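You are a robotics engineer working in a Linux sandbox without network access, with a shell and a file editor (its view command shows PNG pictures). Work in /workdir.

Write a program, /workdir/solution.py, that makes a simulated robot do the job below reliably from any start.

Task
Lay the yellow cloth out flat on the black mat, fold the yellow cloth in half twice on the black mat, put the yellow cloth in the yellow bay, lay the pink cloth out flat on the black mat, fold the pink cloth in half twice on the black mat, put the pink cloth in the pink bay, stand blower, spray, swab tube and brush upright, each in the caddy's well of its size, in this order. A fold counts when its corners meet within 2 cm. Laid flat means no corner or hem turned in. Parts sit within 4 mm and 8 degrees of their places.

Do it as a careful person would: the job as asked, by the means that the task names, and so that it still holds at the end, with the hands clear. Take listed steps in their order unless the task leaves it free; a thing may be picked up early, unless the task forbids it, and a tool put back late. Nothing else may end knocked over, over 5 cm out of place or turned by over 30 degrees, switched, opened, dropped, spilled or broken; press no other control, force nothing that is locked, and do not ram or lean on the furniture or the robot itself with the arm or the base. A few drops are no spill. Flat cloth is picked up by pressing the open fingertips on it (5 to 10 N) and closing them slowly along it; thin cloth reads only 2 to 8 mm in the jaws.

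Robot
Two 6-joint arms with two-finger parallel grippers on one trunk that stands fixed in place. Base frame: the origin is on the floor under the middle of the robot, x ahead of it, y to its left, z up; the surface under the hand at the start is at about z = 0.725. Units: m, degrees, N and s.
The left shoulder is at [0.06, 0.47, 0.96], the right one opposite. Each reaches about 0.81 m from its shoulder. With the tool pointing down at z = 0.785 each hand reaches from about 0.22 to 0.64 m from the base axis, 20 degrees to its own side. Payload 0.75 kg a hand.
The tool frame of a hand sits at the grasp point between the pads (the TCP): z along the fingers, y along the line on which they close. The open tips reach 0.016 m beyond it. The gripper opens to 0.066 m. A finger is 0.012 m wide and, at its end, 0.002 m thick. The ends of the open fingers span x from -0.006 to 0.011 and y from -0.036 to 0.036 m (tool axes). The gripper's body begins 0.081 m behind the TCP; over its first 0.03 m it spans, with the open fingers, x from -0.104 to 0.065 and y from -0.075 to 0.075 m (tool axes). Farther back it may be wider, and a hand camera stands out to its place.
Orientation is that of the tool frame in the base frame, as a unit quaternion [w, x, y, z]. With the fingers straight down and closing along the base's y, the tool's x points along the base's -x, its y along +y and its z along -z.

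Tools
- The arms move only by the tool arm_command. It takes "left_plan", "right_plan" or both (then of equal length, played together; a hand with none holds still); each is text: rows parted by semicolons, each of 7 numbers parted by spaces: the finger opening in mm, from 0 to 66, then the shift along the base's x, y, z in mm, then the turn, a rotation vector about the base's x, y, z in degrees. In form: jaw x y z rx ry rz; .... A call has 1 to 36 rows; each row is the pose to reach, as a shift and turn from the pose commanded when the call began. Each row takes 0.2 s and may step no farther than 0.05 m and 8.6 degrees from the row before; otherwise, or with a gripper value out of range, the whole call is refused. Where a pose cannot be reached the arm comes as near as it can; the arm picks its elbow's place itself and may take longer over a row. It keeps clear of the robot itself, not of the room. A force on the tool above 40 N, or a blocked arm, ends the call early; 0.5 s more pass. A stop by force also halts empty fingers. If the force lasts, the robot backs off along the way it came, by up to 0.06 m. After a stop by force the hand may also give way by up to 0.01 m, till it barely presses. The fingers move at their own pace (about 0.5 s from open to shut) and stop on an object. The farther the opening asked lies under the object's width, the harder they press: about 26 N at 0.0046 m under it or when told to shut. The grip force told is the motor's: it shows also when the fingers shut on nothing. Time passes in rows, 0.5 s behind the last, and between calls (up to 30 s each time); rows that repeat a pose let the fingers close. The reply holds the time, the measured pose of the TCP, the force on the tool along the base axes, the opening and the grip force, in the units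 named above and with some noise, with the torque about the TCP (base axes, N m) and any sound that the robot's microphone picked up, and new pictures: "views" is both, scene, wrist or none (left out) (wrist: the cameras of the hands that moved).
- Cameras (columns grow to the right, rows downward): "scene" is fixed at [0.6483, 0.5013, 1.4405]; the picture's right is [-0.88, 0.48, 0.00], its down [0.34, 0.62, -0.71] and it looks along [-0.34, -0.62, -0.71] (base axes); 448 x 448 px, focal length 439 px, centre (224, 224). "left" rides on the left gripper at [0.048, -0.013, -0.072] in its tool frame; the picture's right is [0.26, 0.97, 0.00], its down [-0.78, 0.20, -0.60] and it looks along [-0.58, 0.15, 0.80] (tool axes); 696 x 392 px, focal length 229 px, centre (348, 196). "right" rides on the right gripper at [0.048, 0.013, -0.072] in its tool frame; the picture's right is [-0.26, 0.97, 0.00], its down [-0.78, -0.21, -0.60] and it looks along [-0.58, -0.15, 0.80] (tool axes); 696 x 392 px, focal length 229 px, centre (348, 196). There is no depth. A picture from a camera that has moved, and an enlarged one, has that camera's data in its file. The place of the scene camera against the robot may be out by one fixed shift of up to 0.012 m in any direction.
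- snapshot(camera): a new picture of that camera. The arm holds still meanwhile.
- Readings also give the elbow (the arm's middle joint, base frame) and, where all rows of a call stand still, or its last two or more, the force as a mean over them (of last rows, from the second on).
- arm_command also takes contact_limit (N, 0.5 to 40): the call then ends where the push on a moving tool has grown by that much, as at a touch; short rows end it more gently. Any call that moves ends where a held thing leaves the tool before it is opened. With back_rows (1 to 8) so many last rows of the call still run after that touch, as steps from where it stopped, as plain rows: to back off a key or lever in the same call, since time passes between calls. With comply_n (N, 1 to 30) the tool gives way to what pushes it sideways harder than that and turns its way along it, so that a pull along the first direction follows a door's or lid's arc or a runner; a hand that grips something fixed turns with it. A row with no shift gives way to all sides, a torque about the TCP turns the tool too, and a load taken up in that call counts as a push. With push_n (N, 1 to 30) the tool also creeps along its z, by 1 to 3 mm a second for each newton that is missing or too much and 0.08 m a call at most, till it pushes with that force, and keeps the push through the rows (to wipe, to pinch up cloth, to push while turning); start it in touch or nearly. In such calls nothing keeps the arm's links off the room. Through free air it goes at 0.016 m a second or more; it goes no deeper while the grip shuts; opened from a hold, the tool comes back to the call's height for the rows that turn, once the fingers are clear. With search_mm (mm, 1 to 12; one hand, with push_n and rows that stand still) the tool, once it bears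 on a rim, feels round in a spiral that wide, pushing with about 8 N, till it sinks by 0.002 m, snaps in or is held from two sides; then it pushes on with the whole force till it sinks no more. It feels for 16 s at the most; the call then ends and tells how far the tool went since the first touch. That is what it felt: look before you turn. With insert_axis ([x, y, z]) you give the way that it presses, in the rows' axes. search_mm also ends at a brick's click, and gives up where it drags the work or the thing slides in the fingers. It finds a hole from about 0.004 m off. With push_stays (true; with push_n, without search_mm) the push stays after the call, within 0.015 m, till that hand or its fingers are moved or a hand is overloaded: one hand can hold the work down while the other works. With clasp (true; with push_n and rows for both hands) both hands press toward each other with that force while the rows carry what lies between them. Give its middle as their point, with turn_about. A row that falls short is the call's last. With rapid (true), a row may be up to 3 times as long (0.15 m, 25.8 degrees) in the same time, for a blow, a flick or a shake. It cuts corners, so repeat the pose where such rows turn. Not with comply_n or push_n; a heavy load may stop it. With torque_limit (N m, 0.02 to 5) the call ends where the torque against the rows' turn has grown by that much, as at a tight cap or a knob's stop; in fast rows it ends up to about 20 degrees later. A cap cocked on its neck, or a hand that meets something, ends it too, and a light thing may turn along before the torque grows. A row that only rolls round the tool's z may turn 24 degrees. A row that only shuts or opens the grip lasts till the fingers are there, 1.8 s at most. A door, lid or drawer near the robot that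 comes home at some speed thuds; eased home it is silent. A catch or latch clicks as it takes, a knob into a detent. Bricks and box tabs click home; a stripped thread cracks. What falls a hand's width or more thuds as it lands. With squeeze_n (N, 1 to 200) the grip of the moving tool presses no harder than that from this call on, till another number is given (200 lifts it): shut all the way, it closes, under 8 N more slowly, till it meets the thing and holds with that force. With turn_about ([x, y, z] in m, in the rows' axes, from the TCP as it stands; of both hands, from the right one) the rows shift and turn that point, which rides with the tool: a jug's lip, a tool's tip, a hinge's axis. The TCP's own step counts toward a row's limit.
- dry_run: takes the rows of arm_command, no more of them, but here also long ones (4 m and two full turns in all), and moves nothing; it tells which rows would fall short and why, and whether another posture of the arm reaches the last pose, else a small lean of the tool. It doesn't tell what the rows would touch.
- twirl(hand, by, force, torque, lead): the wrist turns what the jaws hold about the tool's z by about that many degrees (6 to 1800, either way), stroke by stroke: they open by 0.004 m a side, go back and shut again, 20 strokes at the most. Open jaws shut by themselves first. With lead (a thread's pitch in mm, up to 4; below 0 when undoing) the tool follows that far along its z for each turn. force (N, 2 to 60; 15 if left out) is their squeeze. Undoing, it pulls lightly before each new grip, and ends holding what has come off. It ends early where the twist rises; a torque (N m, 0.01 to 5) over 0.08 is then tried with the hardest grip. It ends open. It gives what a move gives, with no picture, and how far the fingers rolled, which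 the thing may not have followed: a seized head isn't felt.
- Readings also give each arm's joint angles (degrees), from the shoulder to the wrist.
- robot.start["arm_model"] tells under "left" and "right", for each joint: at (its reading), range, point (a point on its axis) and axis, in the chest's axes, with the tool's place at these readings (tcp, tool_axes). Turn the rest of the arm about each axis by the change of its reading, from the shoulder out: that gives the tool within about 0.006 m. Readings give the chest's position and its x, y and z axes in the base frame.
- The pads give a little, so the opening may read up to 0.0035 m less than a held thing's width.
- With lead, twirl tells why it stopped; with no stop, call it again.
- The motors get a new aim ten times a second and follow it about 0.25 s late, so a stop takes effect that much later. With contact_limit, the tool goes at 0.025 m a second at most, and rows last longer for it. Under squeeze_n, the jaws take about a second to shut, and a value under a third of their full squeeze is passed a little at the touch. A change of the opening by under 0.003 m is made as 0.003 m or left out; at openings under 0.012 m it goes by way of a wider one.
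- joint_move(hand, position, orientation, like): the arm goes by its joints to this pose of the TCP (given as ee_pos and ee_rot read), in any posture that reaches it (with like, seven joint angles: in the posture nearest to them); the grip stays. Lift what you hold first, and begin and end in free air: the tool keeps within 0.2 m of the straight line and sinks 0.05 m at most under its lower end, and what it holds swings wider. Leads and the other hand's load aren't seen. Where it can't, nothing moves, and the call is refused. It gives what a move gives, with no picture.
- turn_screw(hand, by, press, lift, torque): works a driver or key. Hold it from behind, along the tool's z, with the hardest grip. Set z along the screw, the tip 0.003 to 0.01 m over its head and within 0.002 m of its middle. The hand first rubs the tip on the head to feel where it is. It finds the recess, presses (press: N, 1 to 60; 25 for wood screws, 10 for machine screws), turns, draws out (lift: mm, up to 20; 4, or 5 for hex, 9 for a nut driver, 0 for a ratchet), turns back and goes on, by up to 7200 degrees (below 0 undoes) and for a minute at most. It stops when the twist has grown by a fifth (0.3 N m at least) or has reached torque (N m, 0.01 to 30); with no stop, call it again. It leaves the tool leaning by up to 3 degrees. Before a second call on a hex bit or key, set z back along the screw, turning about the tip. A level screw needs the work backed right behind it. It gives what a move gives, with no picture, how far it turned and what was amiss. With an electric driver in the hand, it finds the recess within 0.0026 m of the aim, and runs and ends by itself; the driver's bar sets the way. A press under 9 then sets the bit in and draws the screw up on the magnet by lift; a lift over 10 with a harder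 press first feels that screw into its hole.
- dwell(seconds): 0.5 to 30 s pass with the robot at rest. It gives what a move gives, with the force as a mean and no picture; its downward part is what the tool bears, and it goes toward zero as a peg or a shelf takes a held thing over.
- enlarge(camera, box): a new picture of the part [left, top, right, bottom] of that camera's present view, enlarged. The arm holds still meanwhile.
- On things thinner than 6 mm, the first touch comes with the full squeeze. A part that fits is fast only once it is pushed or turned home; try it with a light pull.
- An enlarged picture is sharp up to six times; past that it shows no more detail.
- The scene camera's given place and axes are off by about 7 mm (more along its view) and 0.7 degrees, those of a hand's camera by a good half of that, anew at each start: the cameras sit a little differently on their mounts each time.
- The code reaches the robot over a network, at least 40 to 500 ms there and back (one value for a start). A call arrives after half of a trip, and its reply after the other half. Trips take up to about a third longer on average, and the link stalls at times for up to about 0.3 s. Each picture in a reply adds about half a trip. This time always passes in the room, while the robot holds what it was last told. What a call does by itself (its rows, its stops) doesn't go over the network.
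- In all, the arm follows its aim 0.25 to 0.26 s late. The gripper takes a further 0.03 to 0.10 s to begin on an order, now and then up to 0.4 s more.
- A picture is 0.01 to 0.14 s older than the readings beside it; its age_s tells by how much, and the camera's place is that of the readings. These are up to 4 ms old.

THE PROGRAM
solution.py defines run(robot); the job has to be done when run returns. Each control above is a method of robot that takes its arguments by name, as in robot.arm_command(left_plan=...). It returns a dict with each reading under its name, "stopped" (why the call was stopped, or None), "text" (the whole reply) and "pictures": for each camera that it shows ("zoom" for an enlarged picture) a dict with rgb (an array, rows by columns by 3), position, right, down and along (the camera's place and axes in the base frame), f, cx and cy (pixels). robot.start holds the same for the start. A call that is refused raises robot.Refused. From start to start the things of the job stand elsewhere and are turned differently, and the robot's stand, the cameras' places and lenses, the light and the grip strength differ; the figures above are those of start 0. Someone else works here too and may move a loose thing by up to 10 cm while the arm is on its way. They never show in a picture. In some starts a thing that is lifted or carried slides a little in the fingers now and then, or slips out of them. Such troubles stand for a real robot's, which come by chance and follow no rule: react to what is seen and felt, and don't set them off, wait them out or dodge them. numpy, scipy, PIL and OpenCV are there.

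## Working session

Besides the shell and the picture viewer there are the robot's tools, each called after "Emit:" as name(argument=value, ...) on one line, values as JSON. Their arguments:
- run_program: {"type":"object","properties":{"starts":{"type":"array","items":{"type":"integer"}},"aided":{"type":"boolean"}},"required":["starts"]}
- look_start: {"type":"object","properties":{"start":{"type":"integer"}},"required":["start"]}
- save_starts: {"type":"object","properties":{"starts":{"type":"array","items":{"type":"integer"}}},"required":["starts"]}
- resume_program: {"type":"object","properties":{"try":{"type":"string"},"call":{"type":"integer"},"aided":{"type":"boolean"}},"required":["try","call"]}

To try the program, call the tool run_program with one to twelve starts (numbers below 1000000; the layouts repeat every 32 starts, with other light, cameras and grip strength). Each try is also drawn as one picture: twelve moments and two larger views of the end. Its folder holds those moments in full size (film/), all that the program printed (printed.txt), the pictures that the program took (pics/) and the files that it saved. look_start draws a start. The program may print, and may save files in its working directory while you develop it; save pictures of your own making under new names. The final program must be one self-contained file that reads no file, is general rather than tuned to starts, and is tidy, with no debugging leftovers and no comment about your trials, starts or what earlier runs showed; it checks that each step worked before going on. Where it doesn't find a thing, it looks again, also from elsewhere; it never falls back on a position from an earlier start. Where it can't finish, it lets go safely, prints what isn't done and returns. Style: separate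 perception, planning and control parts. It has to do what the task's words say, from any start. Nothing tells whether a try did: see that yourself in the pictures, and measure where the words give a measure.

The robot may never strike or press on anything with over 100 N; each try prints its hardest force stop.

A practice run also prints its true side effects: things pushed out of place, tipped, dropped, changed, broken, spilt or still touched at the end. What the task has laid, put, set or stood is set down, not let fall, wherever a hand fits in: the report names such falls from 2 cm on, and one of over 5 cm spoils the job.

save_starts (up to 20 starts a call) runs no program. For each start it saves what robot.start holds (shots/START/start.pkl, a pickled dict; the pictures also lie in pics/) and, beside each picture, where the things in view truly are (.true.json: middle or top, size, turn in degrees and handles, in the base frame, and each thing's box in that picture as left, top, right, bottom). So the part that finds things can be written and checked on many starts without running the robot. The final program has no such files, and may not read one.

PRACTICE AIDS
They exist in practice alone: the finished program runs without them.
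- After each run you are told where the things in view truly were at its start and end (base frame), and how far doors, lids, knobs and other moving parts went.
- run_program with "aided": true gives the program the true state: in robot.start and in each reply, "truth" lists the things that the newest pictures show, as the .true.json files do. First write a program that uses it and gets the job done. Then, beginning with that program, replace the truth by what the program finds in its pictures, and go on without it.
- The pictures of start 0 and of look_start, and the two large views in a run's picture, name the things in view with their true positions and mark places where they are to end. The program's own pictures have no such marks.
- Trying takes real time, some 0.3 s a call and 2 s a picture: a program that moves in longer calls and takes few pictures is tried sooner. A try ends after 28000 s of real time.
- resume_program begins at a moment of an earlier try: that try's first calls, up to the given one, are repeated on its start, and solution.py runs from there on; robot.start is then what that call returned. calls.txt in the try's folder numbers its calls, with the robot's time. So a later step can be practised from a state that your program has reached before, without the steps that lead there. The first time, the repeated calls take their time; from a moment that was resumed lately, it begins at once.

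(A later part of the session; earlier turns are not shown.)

View /workdir/view/a.png

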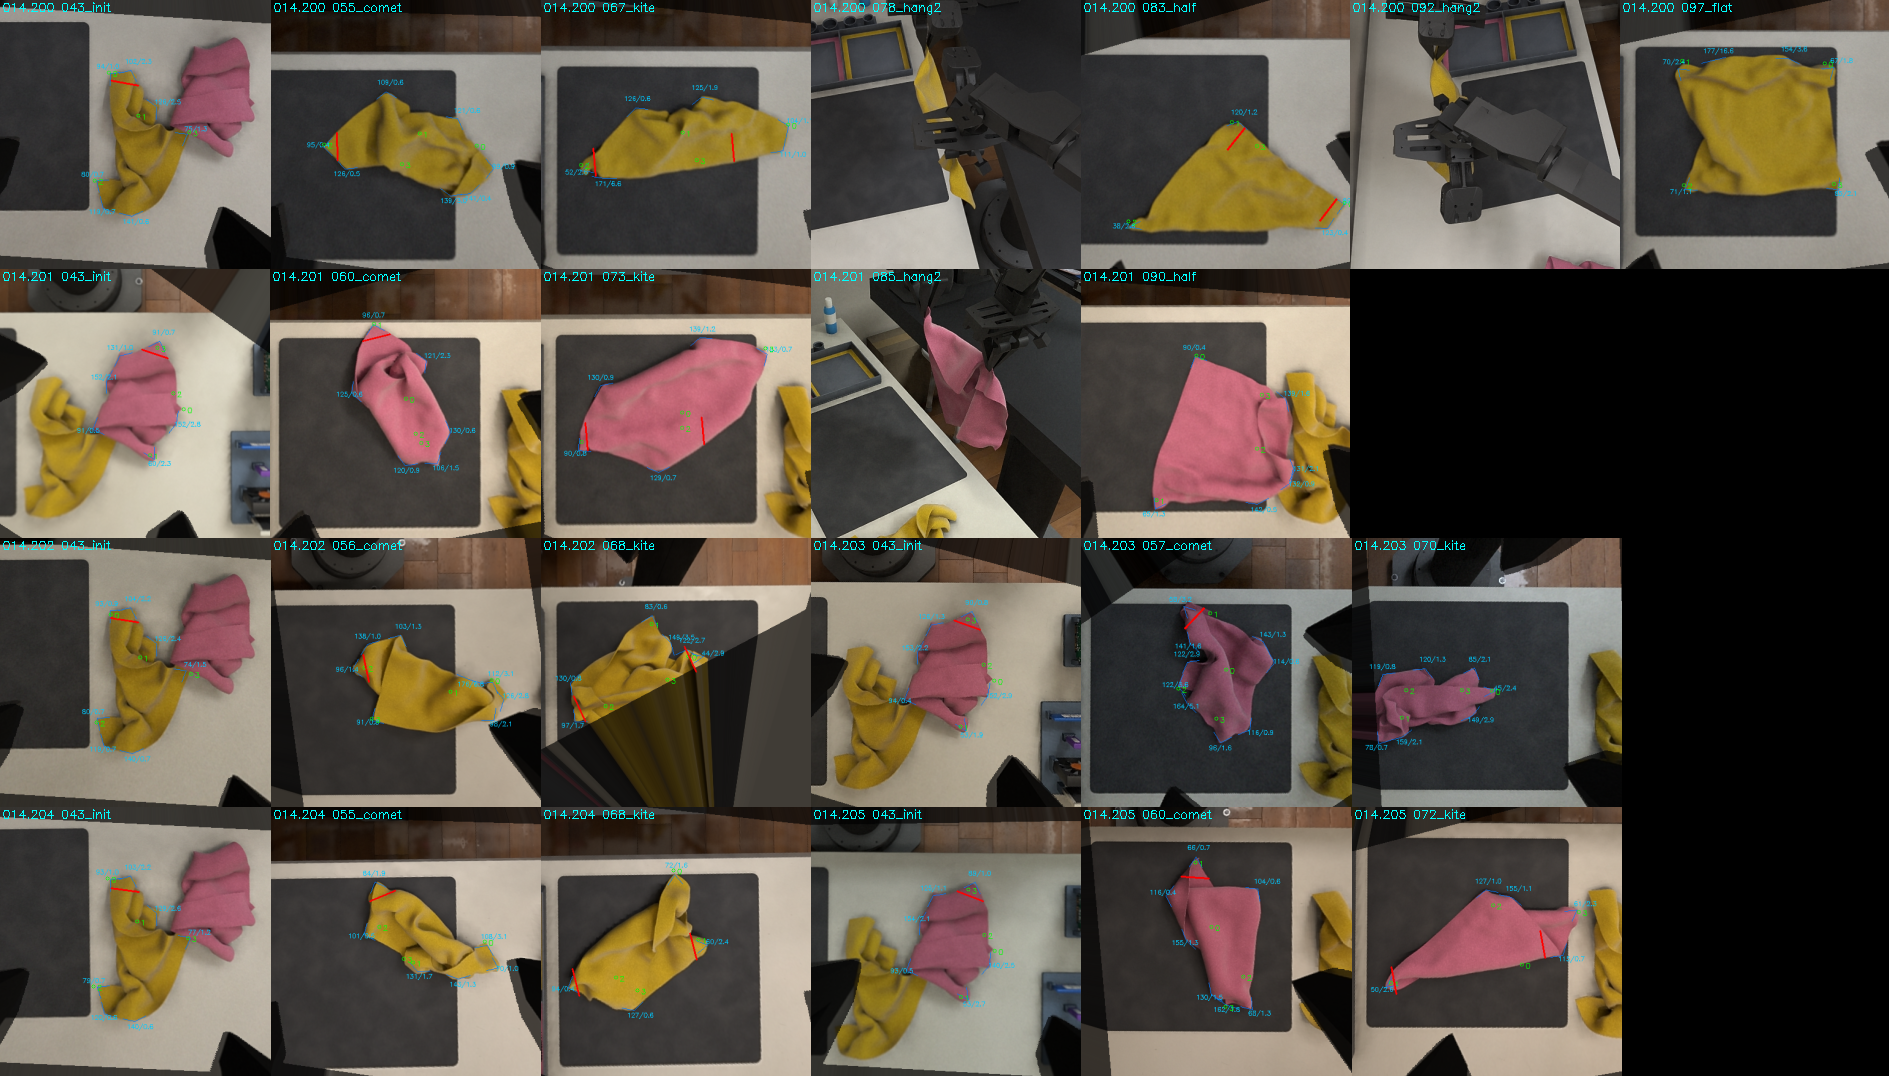

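```bash
cd /workdir; wc -l src/*.py dev/*.py; cat src/a_geometry.py src/b_perception.py
```

```text
   176 src/a_geometry.py
   261 src/b_perception.py
   103 src/b_perception2.py
    99 src/c_planning.py
   173 src/d_control.py
    49 src/e_job.py
    80 dev/base.py
    14 dev/build.py
    14 dev/crop.py
    55 dev/dbg.py
    16 dev/fr.py
    22 dev/gfit.py
    37 dev/gfit2.py
     7 dev/lg.py
    11 dev/m.py
     9 dev/mont.py
    21 dev/ov.py
    60 dev/pnp.py
    23 dev/rows.py
    25 dev/runs.py
   918 dev/sol.py
    29 dev/t1.py
    23 dev/t2.py
    11 dev/t3.py
     9 dev/t4.py
     8 dev/tr.py
    10 dev/x1.py
    32 dev/x10.py
    18 dev/x11.py
    28 dev/x12.py
    20 dev/x13.py
    20 dev/x14.py
    16 dev/x15.py
     5 dev/x16.py
    17 dev/x17.py
    22 dev/x18.py
    19 dev/x19.py
    14 dev/x2.py
    18 dev/x3.py
    18 dev/x4.py
     9 dev/x5.py
    25 dev/x6.py
    10 dev/x7.py
    15 dev/x8.py
    22 dev/x9.py
   266 dev/xlib.py
  2857 total
"""Lays out, folds and stows two cloths, then stands four tools in the caddy's wells.

Parts: geometry and kinematics, perception, planning, control, and the job itself.
All places are in the base frame (m), corrected by a calibration that the program
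makes at the start from the outlines of the mat and the bays.
"""
import itertools
import re
from dataclasses import dataclass, field

import cv2
import numpy as np
from scipy import ndimage
from scipy.optimize import least_squares
from scipy.spatial.transform import Rotation

HANDS = ("left", "right")

# Sizes of the things of the job.
TABLE_Z = 0.725
MAT_Z = 0.727
MAT_SIZE = np.array([0.3085, 0.3285])
CLOTH_Z = 0.729
BAY_Z = 0.7295
BAY_PITCH = 0.168
BAY_FRAME_INSIDE = 0.135

# Sizes of the gripper.
TIP_REACH = 0.016
FULL_OPEN = 66.0


# --------------------------------------------------------------------------------------
# Geometry and kinematics
# --------------------------------------------------------------------------------------
UP = np.array([0.0, 0.0, 1.0])


def norm(v):
    return float(np.linalg.norm(v))


def unit(v):
    v = np.asarray(v, float)
    return v / max(norm(v), 1e-12)


def at_height(xy, z):
    return np.array([xy[0], xy[1], z], float)


def heading(v):
    return float(np.degrees(np.arctan2(v[1], v[0])))


def direction(degrees):
    return np.array([np.cos(np.radians(degrees)), np.sin(np.radians(degrees))])


def left_of(v):
    return np.array([-v[1], v[0]])


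def wrap(degrees, period=360.0):
    return (degrees + period / 2) % period - period / 2


def turn(vector):
    """Rotation matrix of a rotation vector in radians."""
    return cv2.Rodrigues(np.asarray(vector, float))[0]


def turn_vector(matrix):
    return Rotation.from_matrix(matrix).as_rotvec()


def about_z(degrees):
    return turn([0, 0, np.radians(degrees)])


def about_y(degrees):
    return turn([0, np.radians(degrees), 0])


def tool_axes(yaw, lean=0.0, lean_toward=None):
    """Fingers down, the camera looking toward heading `yaw`, the fingers closing across
    it; the tips then lean by `lean` degrees toward that heading or another one."""
    toward = yaw if lean_toward is None else lean_toward
    return about_z(toward) @ about_y(-lean) @ about_z(yaw - toward) @ about_y(180)


@dataclass
class Pose:
    p: np.ndarray
    R: np.ndarray

    def __matmul__(self, other):
        return Pose(self.p + self.R @ other.p, self.R @ other.R)

    def inverse(self):
        return Pose(-self.R.T @ self.p, self.R.T)

    def apply(self, points):
        return np.asarray(points) @ self.R.T + self.p

    def shifted(self, shift):
        return Pose(self.p + shift, self.R)

    def toward(self, other, share):
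        spin = turn_vector(other.R @ self.R.T)
        return Pose(self.p + share * (other.p - self.p), turn(share * spin) @ self.R)

    def angle_to(self, other):
        return float(np.degrees(norm(turn_vector(other.R @ self.R.T))))

    @property
    def tip(self):
        return self.p + TIP_REACH * self.R[:, 2]


def tip_pose(tip, axes):
    """The tool pose that puts the fingertips at `tip`."""
    return Pose(np.asarray(tip, float) - TIP_REACH * axes[:, 2], axes)


def flat_pose(x, y, yaw):
    """A frame that lies in the table's plane (yaw in radians)."""
    return Pose(np.array([x, y, 0.0]), turn([0, 0, yaw]))


class Kinematics:
    """One arm: a base turn, a shoulder and an elbow in one plane, and a spherical wrist."""

    MOVING = [0, 1, 3, 4, 5, 6]

    def __init__(self, model, chest):
        at = np.radians(model["at"])[self.MOVING]
        points = np.array(model["point"])[self.MOVING] + chest
        self.limits = np.radians(model["range"])[self.MOVING]
        self.shoulder, elbow, wrist = points[1], points[2], points[4]
        self.upper, self.fore = norm(elbow - self.shoulder), norm(wrist - elbow)
        self.hand = norm(np.array(model["tcp"]) + chest - wrist)
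        self.bend = np.arccos(unit(elbow - self.shoulder)[2]) - at[1]
        self.sense = np.sign(model["axis"][0][2])

    def forward(self, q):
        base = turn([0, 0, self.sense * q[0]])
        fore = base @ turn([0, q[1] + q[2], 0])
        axes = fore @ turn([0, 0, self.sense * q[3]]) @ turn([0, q[4], 0]) @ turn([0, 0, self.sense * q[5]])
        upper = base @ [np.sin(q[1] + self.bend), 0, np.cos(q[1] + self.bend)]
        return Pose(self.shoulder + self.upper * upper + self.fore * fore[:, 2] + self.hand * axes[:, 2], axes)

    def inverse(self, pose):
        """Joint angles with the elbow up and the wrist bent down, and the length that the arm has to spare."""
        reach = pose.p - self.hand * pose.R[:, 2] - self.shoulder
        span, swing = norm(reach), np.arctan2(reach[1], reach[0])
        inner = np.arccos(np.clip((self.upper ** 2 + span ** 2 - self.fore ** 2) / (2 * self.upper * span), -1, 1))
        outer = np.arccos(np.clip((self.fore ** 2 + span ** 2 - self.upper ** 2) / (2 * self.fore * span), -1, 1))
        slope = np.arccos(reach[2] / span)
        wrist = (turn([0, 0, swing]) @ turn([0, slope + outer, 0])).T @ pose.R
        roll = np.arctan2(wrist[1, 2], wrist[0, 2])
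        pitch = np.arccos(np.clip(wrist[2, 2], -1, 1))
        spin = np.arctan2(wrist[2, 1], -wrist[2, 0])
        shoulder = slope - inner - self.bend
        q = np.array([self.sense * swing, shoulder, slope + outer - shoulder, self.sense * roll, pitch, self.sense * spin])
        lowest = min(slope, self.limits[1, 1] + self.bend)
        elbow = self.upper * np.array([np.sin(lowest), np.cos(lowest)])
        return q, self.fore - norm(np.array([np.hypot(*reach[:2]), reach[2]]) - elbow)

    def reaches(self, pose, spare=0.012):
        """Whether the pose is in reach, away from the joints' ends, the trunk and a straight wrist."""
        q, left_over = self.inverse(pose)
        margin = np.radians([5, 0, 5, 45, 5, 12])
        inside = np.all(q >= self.limits[:, 0] + margin) and np.all(q <= self.limits[:, 1] - margin)
        off_trunk = norm((pose.p - self.hand * pose.R[:, 2])[:2]) > 0.235
        return bool(left_over >= spare and inside and off_trunk and q[4] > np.radians(12))


# --------------------------------------------------------------------------------------
# Perception: cameras and calibration
# --------------------------------------------------------------------------------------
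class Calibration:
    """What is amiss in the readings: for each arm its joints' zeros, its stand and its
    camera's mount; for the scene camera its mount; and the places of mat and caddy."""

    SPREAD = {"joints": np.radians([1.5, 1, 1, 3, 2, 2]), "stand": [0.002] * 3,
              "mount": [0.005] * 3 + [0.007] * 3, "scene": [0.012] * 3 + [0.015] * 3, "place": [0.2, 0.2, 0.5]}

    def __init__(self, kinematics, start):
        self.kinematics = kinematics
        self.in_tool = {hand: read_pose(start, hand).inverse() @ camera_pose(start["pictures"][hand]) for hand in HANDS}
        self.values = {(hand, part): np.zeros(len(self.SPREAD[part]))
                       for hand in HANDS for part in ("joints", "stand", "mount")}
        self.values["scene", "scene"] = np.zeros(6)

    def correction(self, hand, q):
        """The motion that takes a pose as read at these joint angles to the true one."""
        arm = self.kinematics[hand]
        true = arm.forward(q + self.values[hand, "joints"]).shifted(self.values[hand, "stand"])
        return true @ arm.forward(q).inverse()

    def as_read(self, hand, pose):
        """The pose that the arm reads when its tool is truly at `pose`."""
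        q, _ = self.kinematics[hand].inverse(pose.shifted(-self.values[hand, "stand"]))
        return self.correction(hand, q - self.values[hand, "joints"]).inverse() @ pose

    def mount(self, camera):
        error = self.values[camera, "scene" if camera == "scene" else "mount"]
        return Pose(error[:3], turn(error[3:]))

    def camera_in_tool(self, hand):
        return self.in_tool[hand] @ self.mount(hand)

    def place(self, thing):
        return flat_pose(*self.values[thing, "place"])


class View:
    """A picture with its camera's calibrated pose (x right, y down, z along the view)."""

    def __init__(self, picture, camera, calibration, reading):
        self.rgb, self.camera, self.calibration = picture["rgb"], camera, calibration
        self.f, self.centre = picture["f"], np.array([picture["cx"], picture["cy"]]) - 0.5
        self.as_read = camera_pose(picture)
        if camera != "scene":
            self.joints, self.opening = joint_angles(reading, camera), reading[camera + "_width"]
        self.update()

    def update(self):
        self.pose = self.as_read @ self.calibration.mount(self.camera)
        if self.camera != "scene":
            self.pose = self.calibration.correction(self.camera, self.joints) @ self.pose

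    def project(self, points, pose=None):
        """Pixels and depths of points."""
        pose = pose or self.pose
        local = (np.asarray(points) - pose.p) @ pose.R
        return self.centre + self.f * local[..., :2] / np.maximum(local[..., 2:], 1e-3), local[..., 2]

    def rays(self, pixels):
        flat = (np.asarray(pixels, float) - self.centre) / self.f
        return np.concatenate([flat, np.ones_like(flat[..., :1])], axis=-1) @ self.pose.R.T

    def on_level(self, pixels, z):
        rays = self.rays(pixels)
        return self.pose.p + rays * (z - self.pose.p[2]) / np.minimum(rays[..., 2:], -1e-3)

    def free(self, margin=4):
        """Mask of the pixels that the hand's own fingers do not cover."""
        covered = np.zeros(self.rgb.shape[:2], np.uint8)
        if self.camera != "scene":
            camera = self.calibration.camera_in_tool(self.camera)
            for side in (-1, 1):
                for section in zip(FINGER_SECTIONS, FINGER_SECTIONS[1:]):
                    corners = np.array([(x, side * (self.opening / 2 + y), z) for z, xs, ys in section
                                        for x in xs for y in ys])
                    shares = np.linspace(0, 1, 9)[:, None, None, None]
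                    pixels, depth = self.project((corners[:, None] * shares + corners * (1 - shares)).reshape(-1, 3), camera)
                    if (depth > 0.004).any():
                        cv2.fillConvexPoly(covered, cv2.convexHull(pixels[depth > 0.004].astype(np.int32)), 1)
            covered = cv2.dilate(covered, cv2.getStructuringElement(cv2.MORPH_ELLIPSE, (2 * margin + 1,) * 2))
        return covered == 0


# Cross-sections of a finger: z, the span in x and the span outward from its pad (tool axes).
FINGER_SECTIONS = [(0.0165, (-0.0065, 0.0065), (0.0, 0.003)), (-0.042, (-0.020, 0.019), (0.0, 0.022)),
                   (-0.048, (-0.03, 0.026), (0.0, 0.024)), (-0.060, (-0.04, 0.033), (0.0, 0.024)),
                   (-0.081, (-0.06, 0.033), (0.0, 0.024))]


def joint_angles(reading, hand):
    return np.radians(reading[hand + "_joint angles"])[Kinematics.MOVING]


def camera_pose(picture):
    axes = np.stack([picture["right"], picture["down"], picture["along"]], axis=1)
    return Pose(np.array(picture["position"], float), Rotation.from_matrix(axes).as_matrix())


def read_pose(reading, hand):
    w, x, y, z = reading[hand + "_ee_rot"]
    return Pose(np.array(reading[hand + "_ee_pos"], float), Rotation.from_quat([x, y, z, w]).as_matrix())


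@dataclass
class Grid:
    """A plan of part of the table: rows run along the base's x, columns along its y."""

    low: np.ndarray
    high: np.ndarray
    step: float

    @property
    def shape(self):
        return tuple(np.ceil((np.asarray(self.high) - self.low) / self.step).astype(int))

    def places(self, cells):
        return self.low + np.asarray(cells, float) * self.step

    def cells(self, places):
        return (np.asarray(places)[..., :2] - self.low) / self.step

    def points(self, z):
        flat = self.places(np.moveaxis(np.indices(self.shape), 0, -1))
        return np.concatenate([flat, np.broadcast_to(z, self.shape)[..., None]], axis=-1)

    def sample(self, view, image, z, usable=None):
        """An image of the view as it would look from above, and where it is known."""
        pixels, depth = view.project(self.points(z))
        pixels = pixels.astype(np.float32)
        usable = view.free() if usable is None else usable
        known = cv2.remap(usable.astype(np.uint8), pixels, None, cv2.INTER_NEAREST) > 0
        return cv2.remap(image, pixels, None, cv2.INTER_LINEAR, borderMode=cv2.BORDER_REPLICATE), known & (depth > 0.02)


def colour_strength(rgb, colour):
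    """How strongly each pixel shows a colour: about 0 on grey, 0.3 and more on the colour."""
    r, g, b = np.moveaxis(cv2.GaussianBlur(rgb.astype(np.float32), (0, 0), 0.7), -1, 0)
    excess = {"yellow": np.minimum(g - b - 0.25 * r, 3 * (g - 0.55 * r)) * 0.7,
              "pink": np.minimum(r - g - 0.08 * r, 4 * (b - g) + 0.35 * r)}[colour]
    return excess / (np.maximum(np.maximum(r, g), b) + 15)


def brightness(rgb):
    return np.log(cv2.GaussianBlur(rgb.astype(np.float32).mean(axis=2), (0, 0), 0.7) + 10)


@dataclass
class Outline:
    """Points along straight edges of a thing, in its own frame, with the direction in
    which the named channel of the picture rises across them."""

    thing: str
    channel: str
    points: np.ndarray
    outward: np.ndarray


def square_outline(thing, channel, centre, size, z, count):
    points, outward = [], []
    for axis, side in itertools.product((0, 1), (-1, 1)):
        normal, along = np.eye(3)[axis] * side, np.eye(3)[1 - axis]
        steps = np.linspace(-1, 1, count)[:, None] * (size[1 - axis] / 2 - 0.014)
        points.append(at_height(centre, z) + normal * size[axis] / 2 + steps * along)
        outward.append(np.tile(normal, (count, 1)))
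    return Outline(thing, channel, np.concatenate(points), np.concatenate(outward))


BAY_CENTRES = {"yellow": np.array([-BAY_PITCH / 2, 0.0]), "pink": np.array([BAY_PITCH / 2, 0.0])}
OUTLINES = [square_outline("mat", "bright", (0, 0), MAT_SIZE, MAT_Z, 30)] + [
    square_outline("caddy", colour, centre, [BAY_FRAME_INSIDE] * 2, BAY_Z, 10) for colour, centre in BAY_CENTRES.items()]


def channel_of(rgb, name):
    return brightness(rgb) * 0.5 if name == "bright" else colour_strength(rgb, name)


def search_place(view, thing):
    """Rough place (x, y, yaw) of the mat or the caddy in one view, and the contrast of
    its outline there, by trying all places and turns."""
    grid = Grid(np.array([0.05, -0.9]), np.array([0.95, 0.5]), 0.005)
    outlines = [outline for outline in OUTLINES if outline.thing == thing]
    plans = []
    for outline in outlines:
        plan, known = grid.sample(view, channel_of(view.rgb, outline.channel), outline.points[0, 2], view.free(20))
        plans.append(np.where(known, cv2.GaussianBlur(plan, (0, 0), 0.8), np.nan))
    best, pad = (0.0, None), 60
    plans = [np.pad(plan, pad, constant_values=np.nan) for plan in plans]
    rows, columns = grid.shape
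    for yaw in np.radians(np.arange(-90, 90, 5) if thing == "mat" else np.arange(-180, 180, 5)):
        frame, total, count = flat_pose(0, 0, yaw), np.zeros(grid.shape, np.float32), 0
        for outline, plan in zip(outlines, plans):
            for point, outward in zip(outline.points[1::3], outline.outward[1::3]):
                outer, inner = (pad + np.round(frame.apply(point + outward * gap)[:2] / grid.step).astype(int)
                                for gap in (0.008, -0.016))
                rise = (plan[outer[0]:outer[0] + rows, outer[1]:outer[1] + columns]
                        - plan[inner[0]:inner[0] + rows, inner[1]:inner[1] + columns])
                total += np.clip(np.nan_to_num(rise), -0.3, 0.3)
                count += 1
        cell = np.unravel_index(total.argmax(), total.shape)
        if total[cell] / count > best[0]:
            best = (float(total[cell] / count), np.array([*grid.places(cell), yaw]))
    return best


def match_edges(view, outline, reach):
    """Seeks each point's edge within `reach` pixels. Gives points, pixels and normals."""
    frame = view.calibration.place(outline.thing)
    pixels, depth = view.project(frame.apply(outline.points))
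    along = view.project(frame.apply(outline.points + 1e-3 * np.cross(UP, outline.outward)))[0] - pixels
    across = view.project(frame.apply(outline.points + 1e-3 * outline.outward))[0] - pixels
    normals = along[:, ::-1] * [1, -1] / (np.linalg.norm(along, axis=1, keepdims=True) + 1e-9)
    normals *= np.sign((normals * across).sum(axis=1, keepdims=True))
    steps = np.arange(-reach - 2, reach + 2.01, 0.5)
    lines = np.moveaxis((pixels[:, None] + normals[:, None] * steps[:, None])[..., ::-1], -1, 0)
    usable = ndimage.map_coordinates(view.free(max(4, int(reach))).astype(np.uint8), lines, order=0) > 0
    values = ndimage.map_coordinates(channel_of(view.rgb, outline.channel), lines, order=1, mode="nearest")
    linear = np.exp(2 * values) if outline.channel == "bright" else values
    clear = usable[:, 4:] & usable[:, :-4]
    rise, strength = (np.where(clear, v[:, 4:] - v[:, :-4], 0.0) for v in (linear, values))
    peak, row = np.clip(rise.argmax(axis=1), 1, rise.shape[1] - 2), np.arange(len(rise))
    before, top, after = (rise[row, peak + k] for k in (-1, 0, 1))
    good = (depth > 0.03) & (strength[row, peak] > 0.1) & (before > 0) & (after > 0) & (top >= np.maximum(before, after))
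    offset = steps[2:-2][peak] + 0.25 * (before - after) / np.minimum(before - 2 * top + after, -1e-9)
    return outline.points[good], (pixels + normals * offset[:, None])[good], normals[good]


def fit_outlines(calibration, views, unknowns, reaches, outlines=OUTLINES):
    """Adjusts the named values so that the outlines fall on their edges in the views.
    Gives the number of edge points that then fit within a pixel."""
    outlines = [outline for outline in outlines if (outline.thing, "place") in calibration.values]
    spread = np.concatenate([calibration.SPREAD[part] for _, part in unknowns])
    expected = np.concatenate([calibration.values[key] * (key[1] == "place") for key in unknowns])
    ends = np.cumsum([len(calibration.values[key]) for key in unknowns])[:-1]

    def misses(scaled, matches):
        calibration.values.update(zip(unknowns, np.split(expected + scaled * spread, ends)))
        for view in views:
            view.update()
        frames = {outline.thing: calibration.place(outline.thing) for outline in outlines}
        return np.concatenate([((view.project(frames[thing].apply(points))[0] - pixels) * normals).sum(axis=1)
                               for view, thing, points, pixels, normals in matches])

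    scaled = (np.concatenate([calibration.values[key] for key in unknowns]) - expected) / spread
    for reach in reaches:
        for view in views:
            view.update()
        matches = [(view, outline.thing, *match_edges(view, outline, reach)) for view in views for outline in outlines]
        scale = max(reach / 5, 0.4)
        for _ in range(3):
            miss = misses(scaled, matches)
            weight = 1 / np.sqrt(1 + (miss / scale) ** 2) / max(scale, 1.0)
            slope = np.stack([(misses(scaled + 1e-4 * step, matches) - miss) / 1e-4 for step in np.eye(len(scaled))], axis=1)
            slope *= weight[:, None]
            scaled = scaled - np.linalg.solve(slope.T @ slope + np.eye(len(scaled)), slope.T @ (miss * weight) + scaled)
        miss = misses(scaled, matches)
    return int((np.abs(miss) < 1.0).sum())
```

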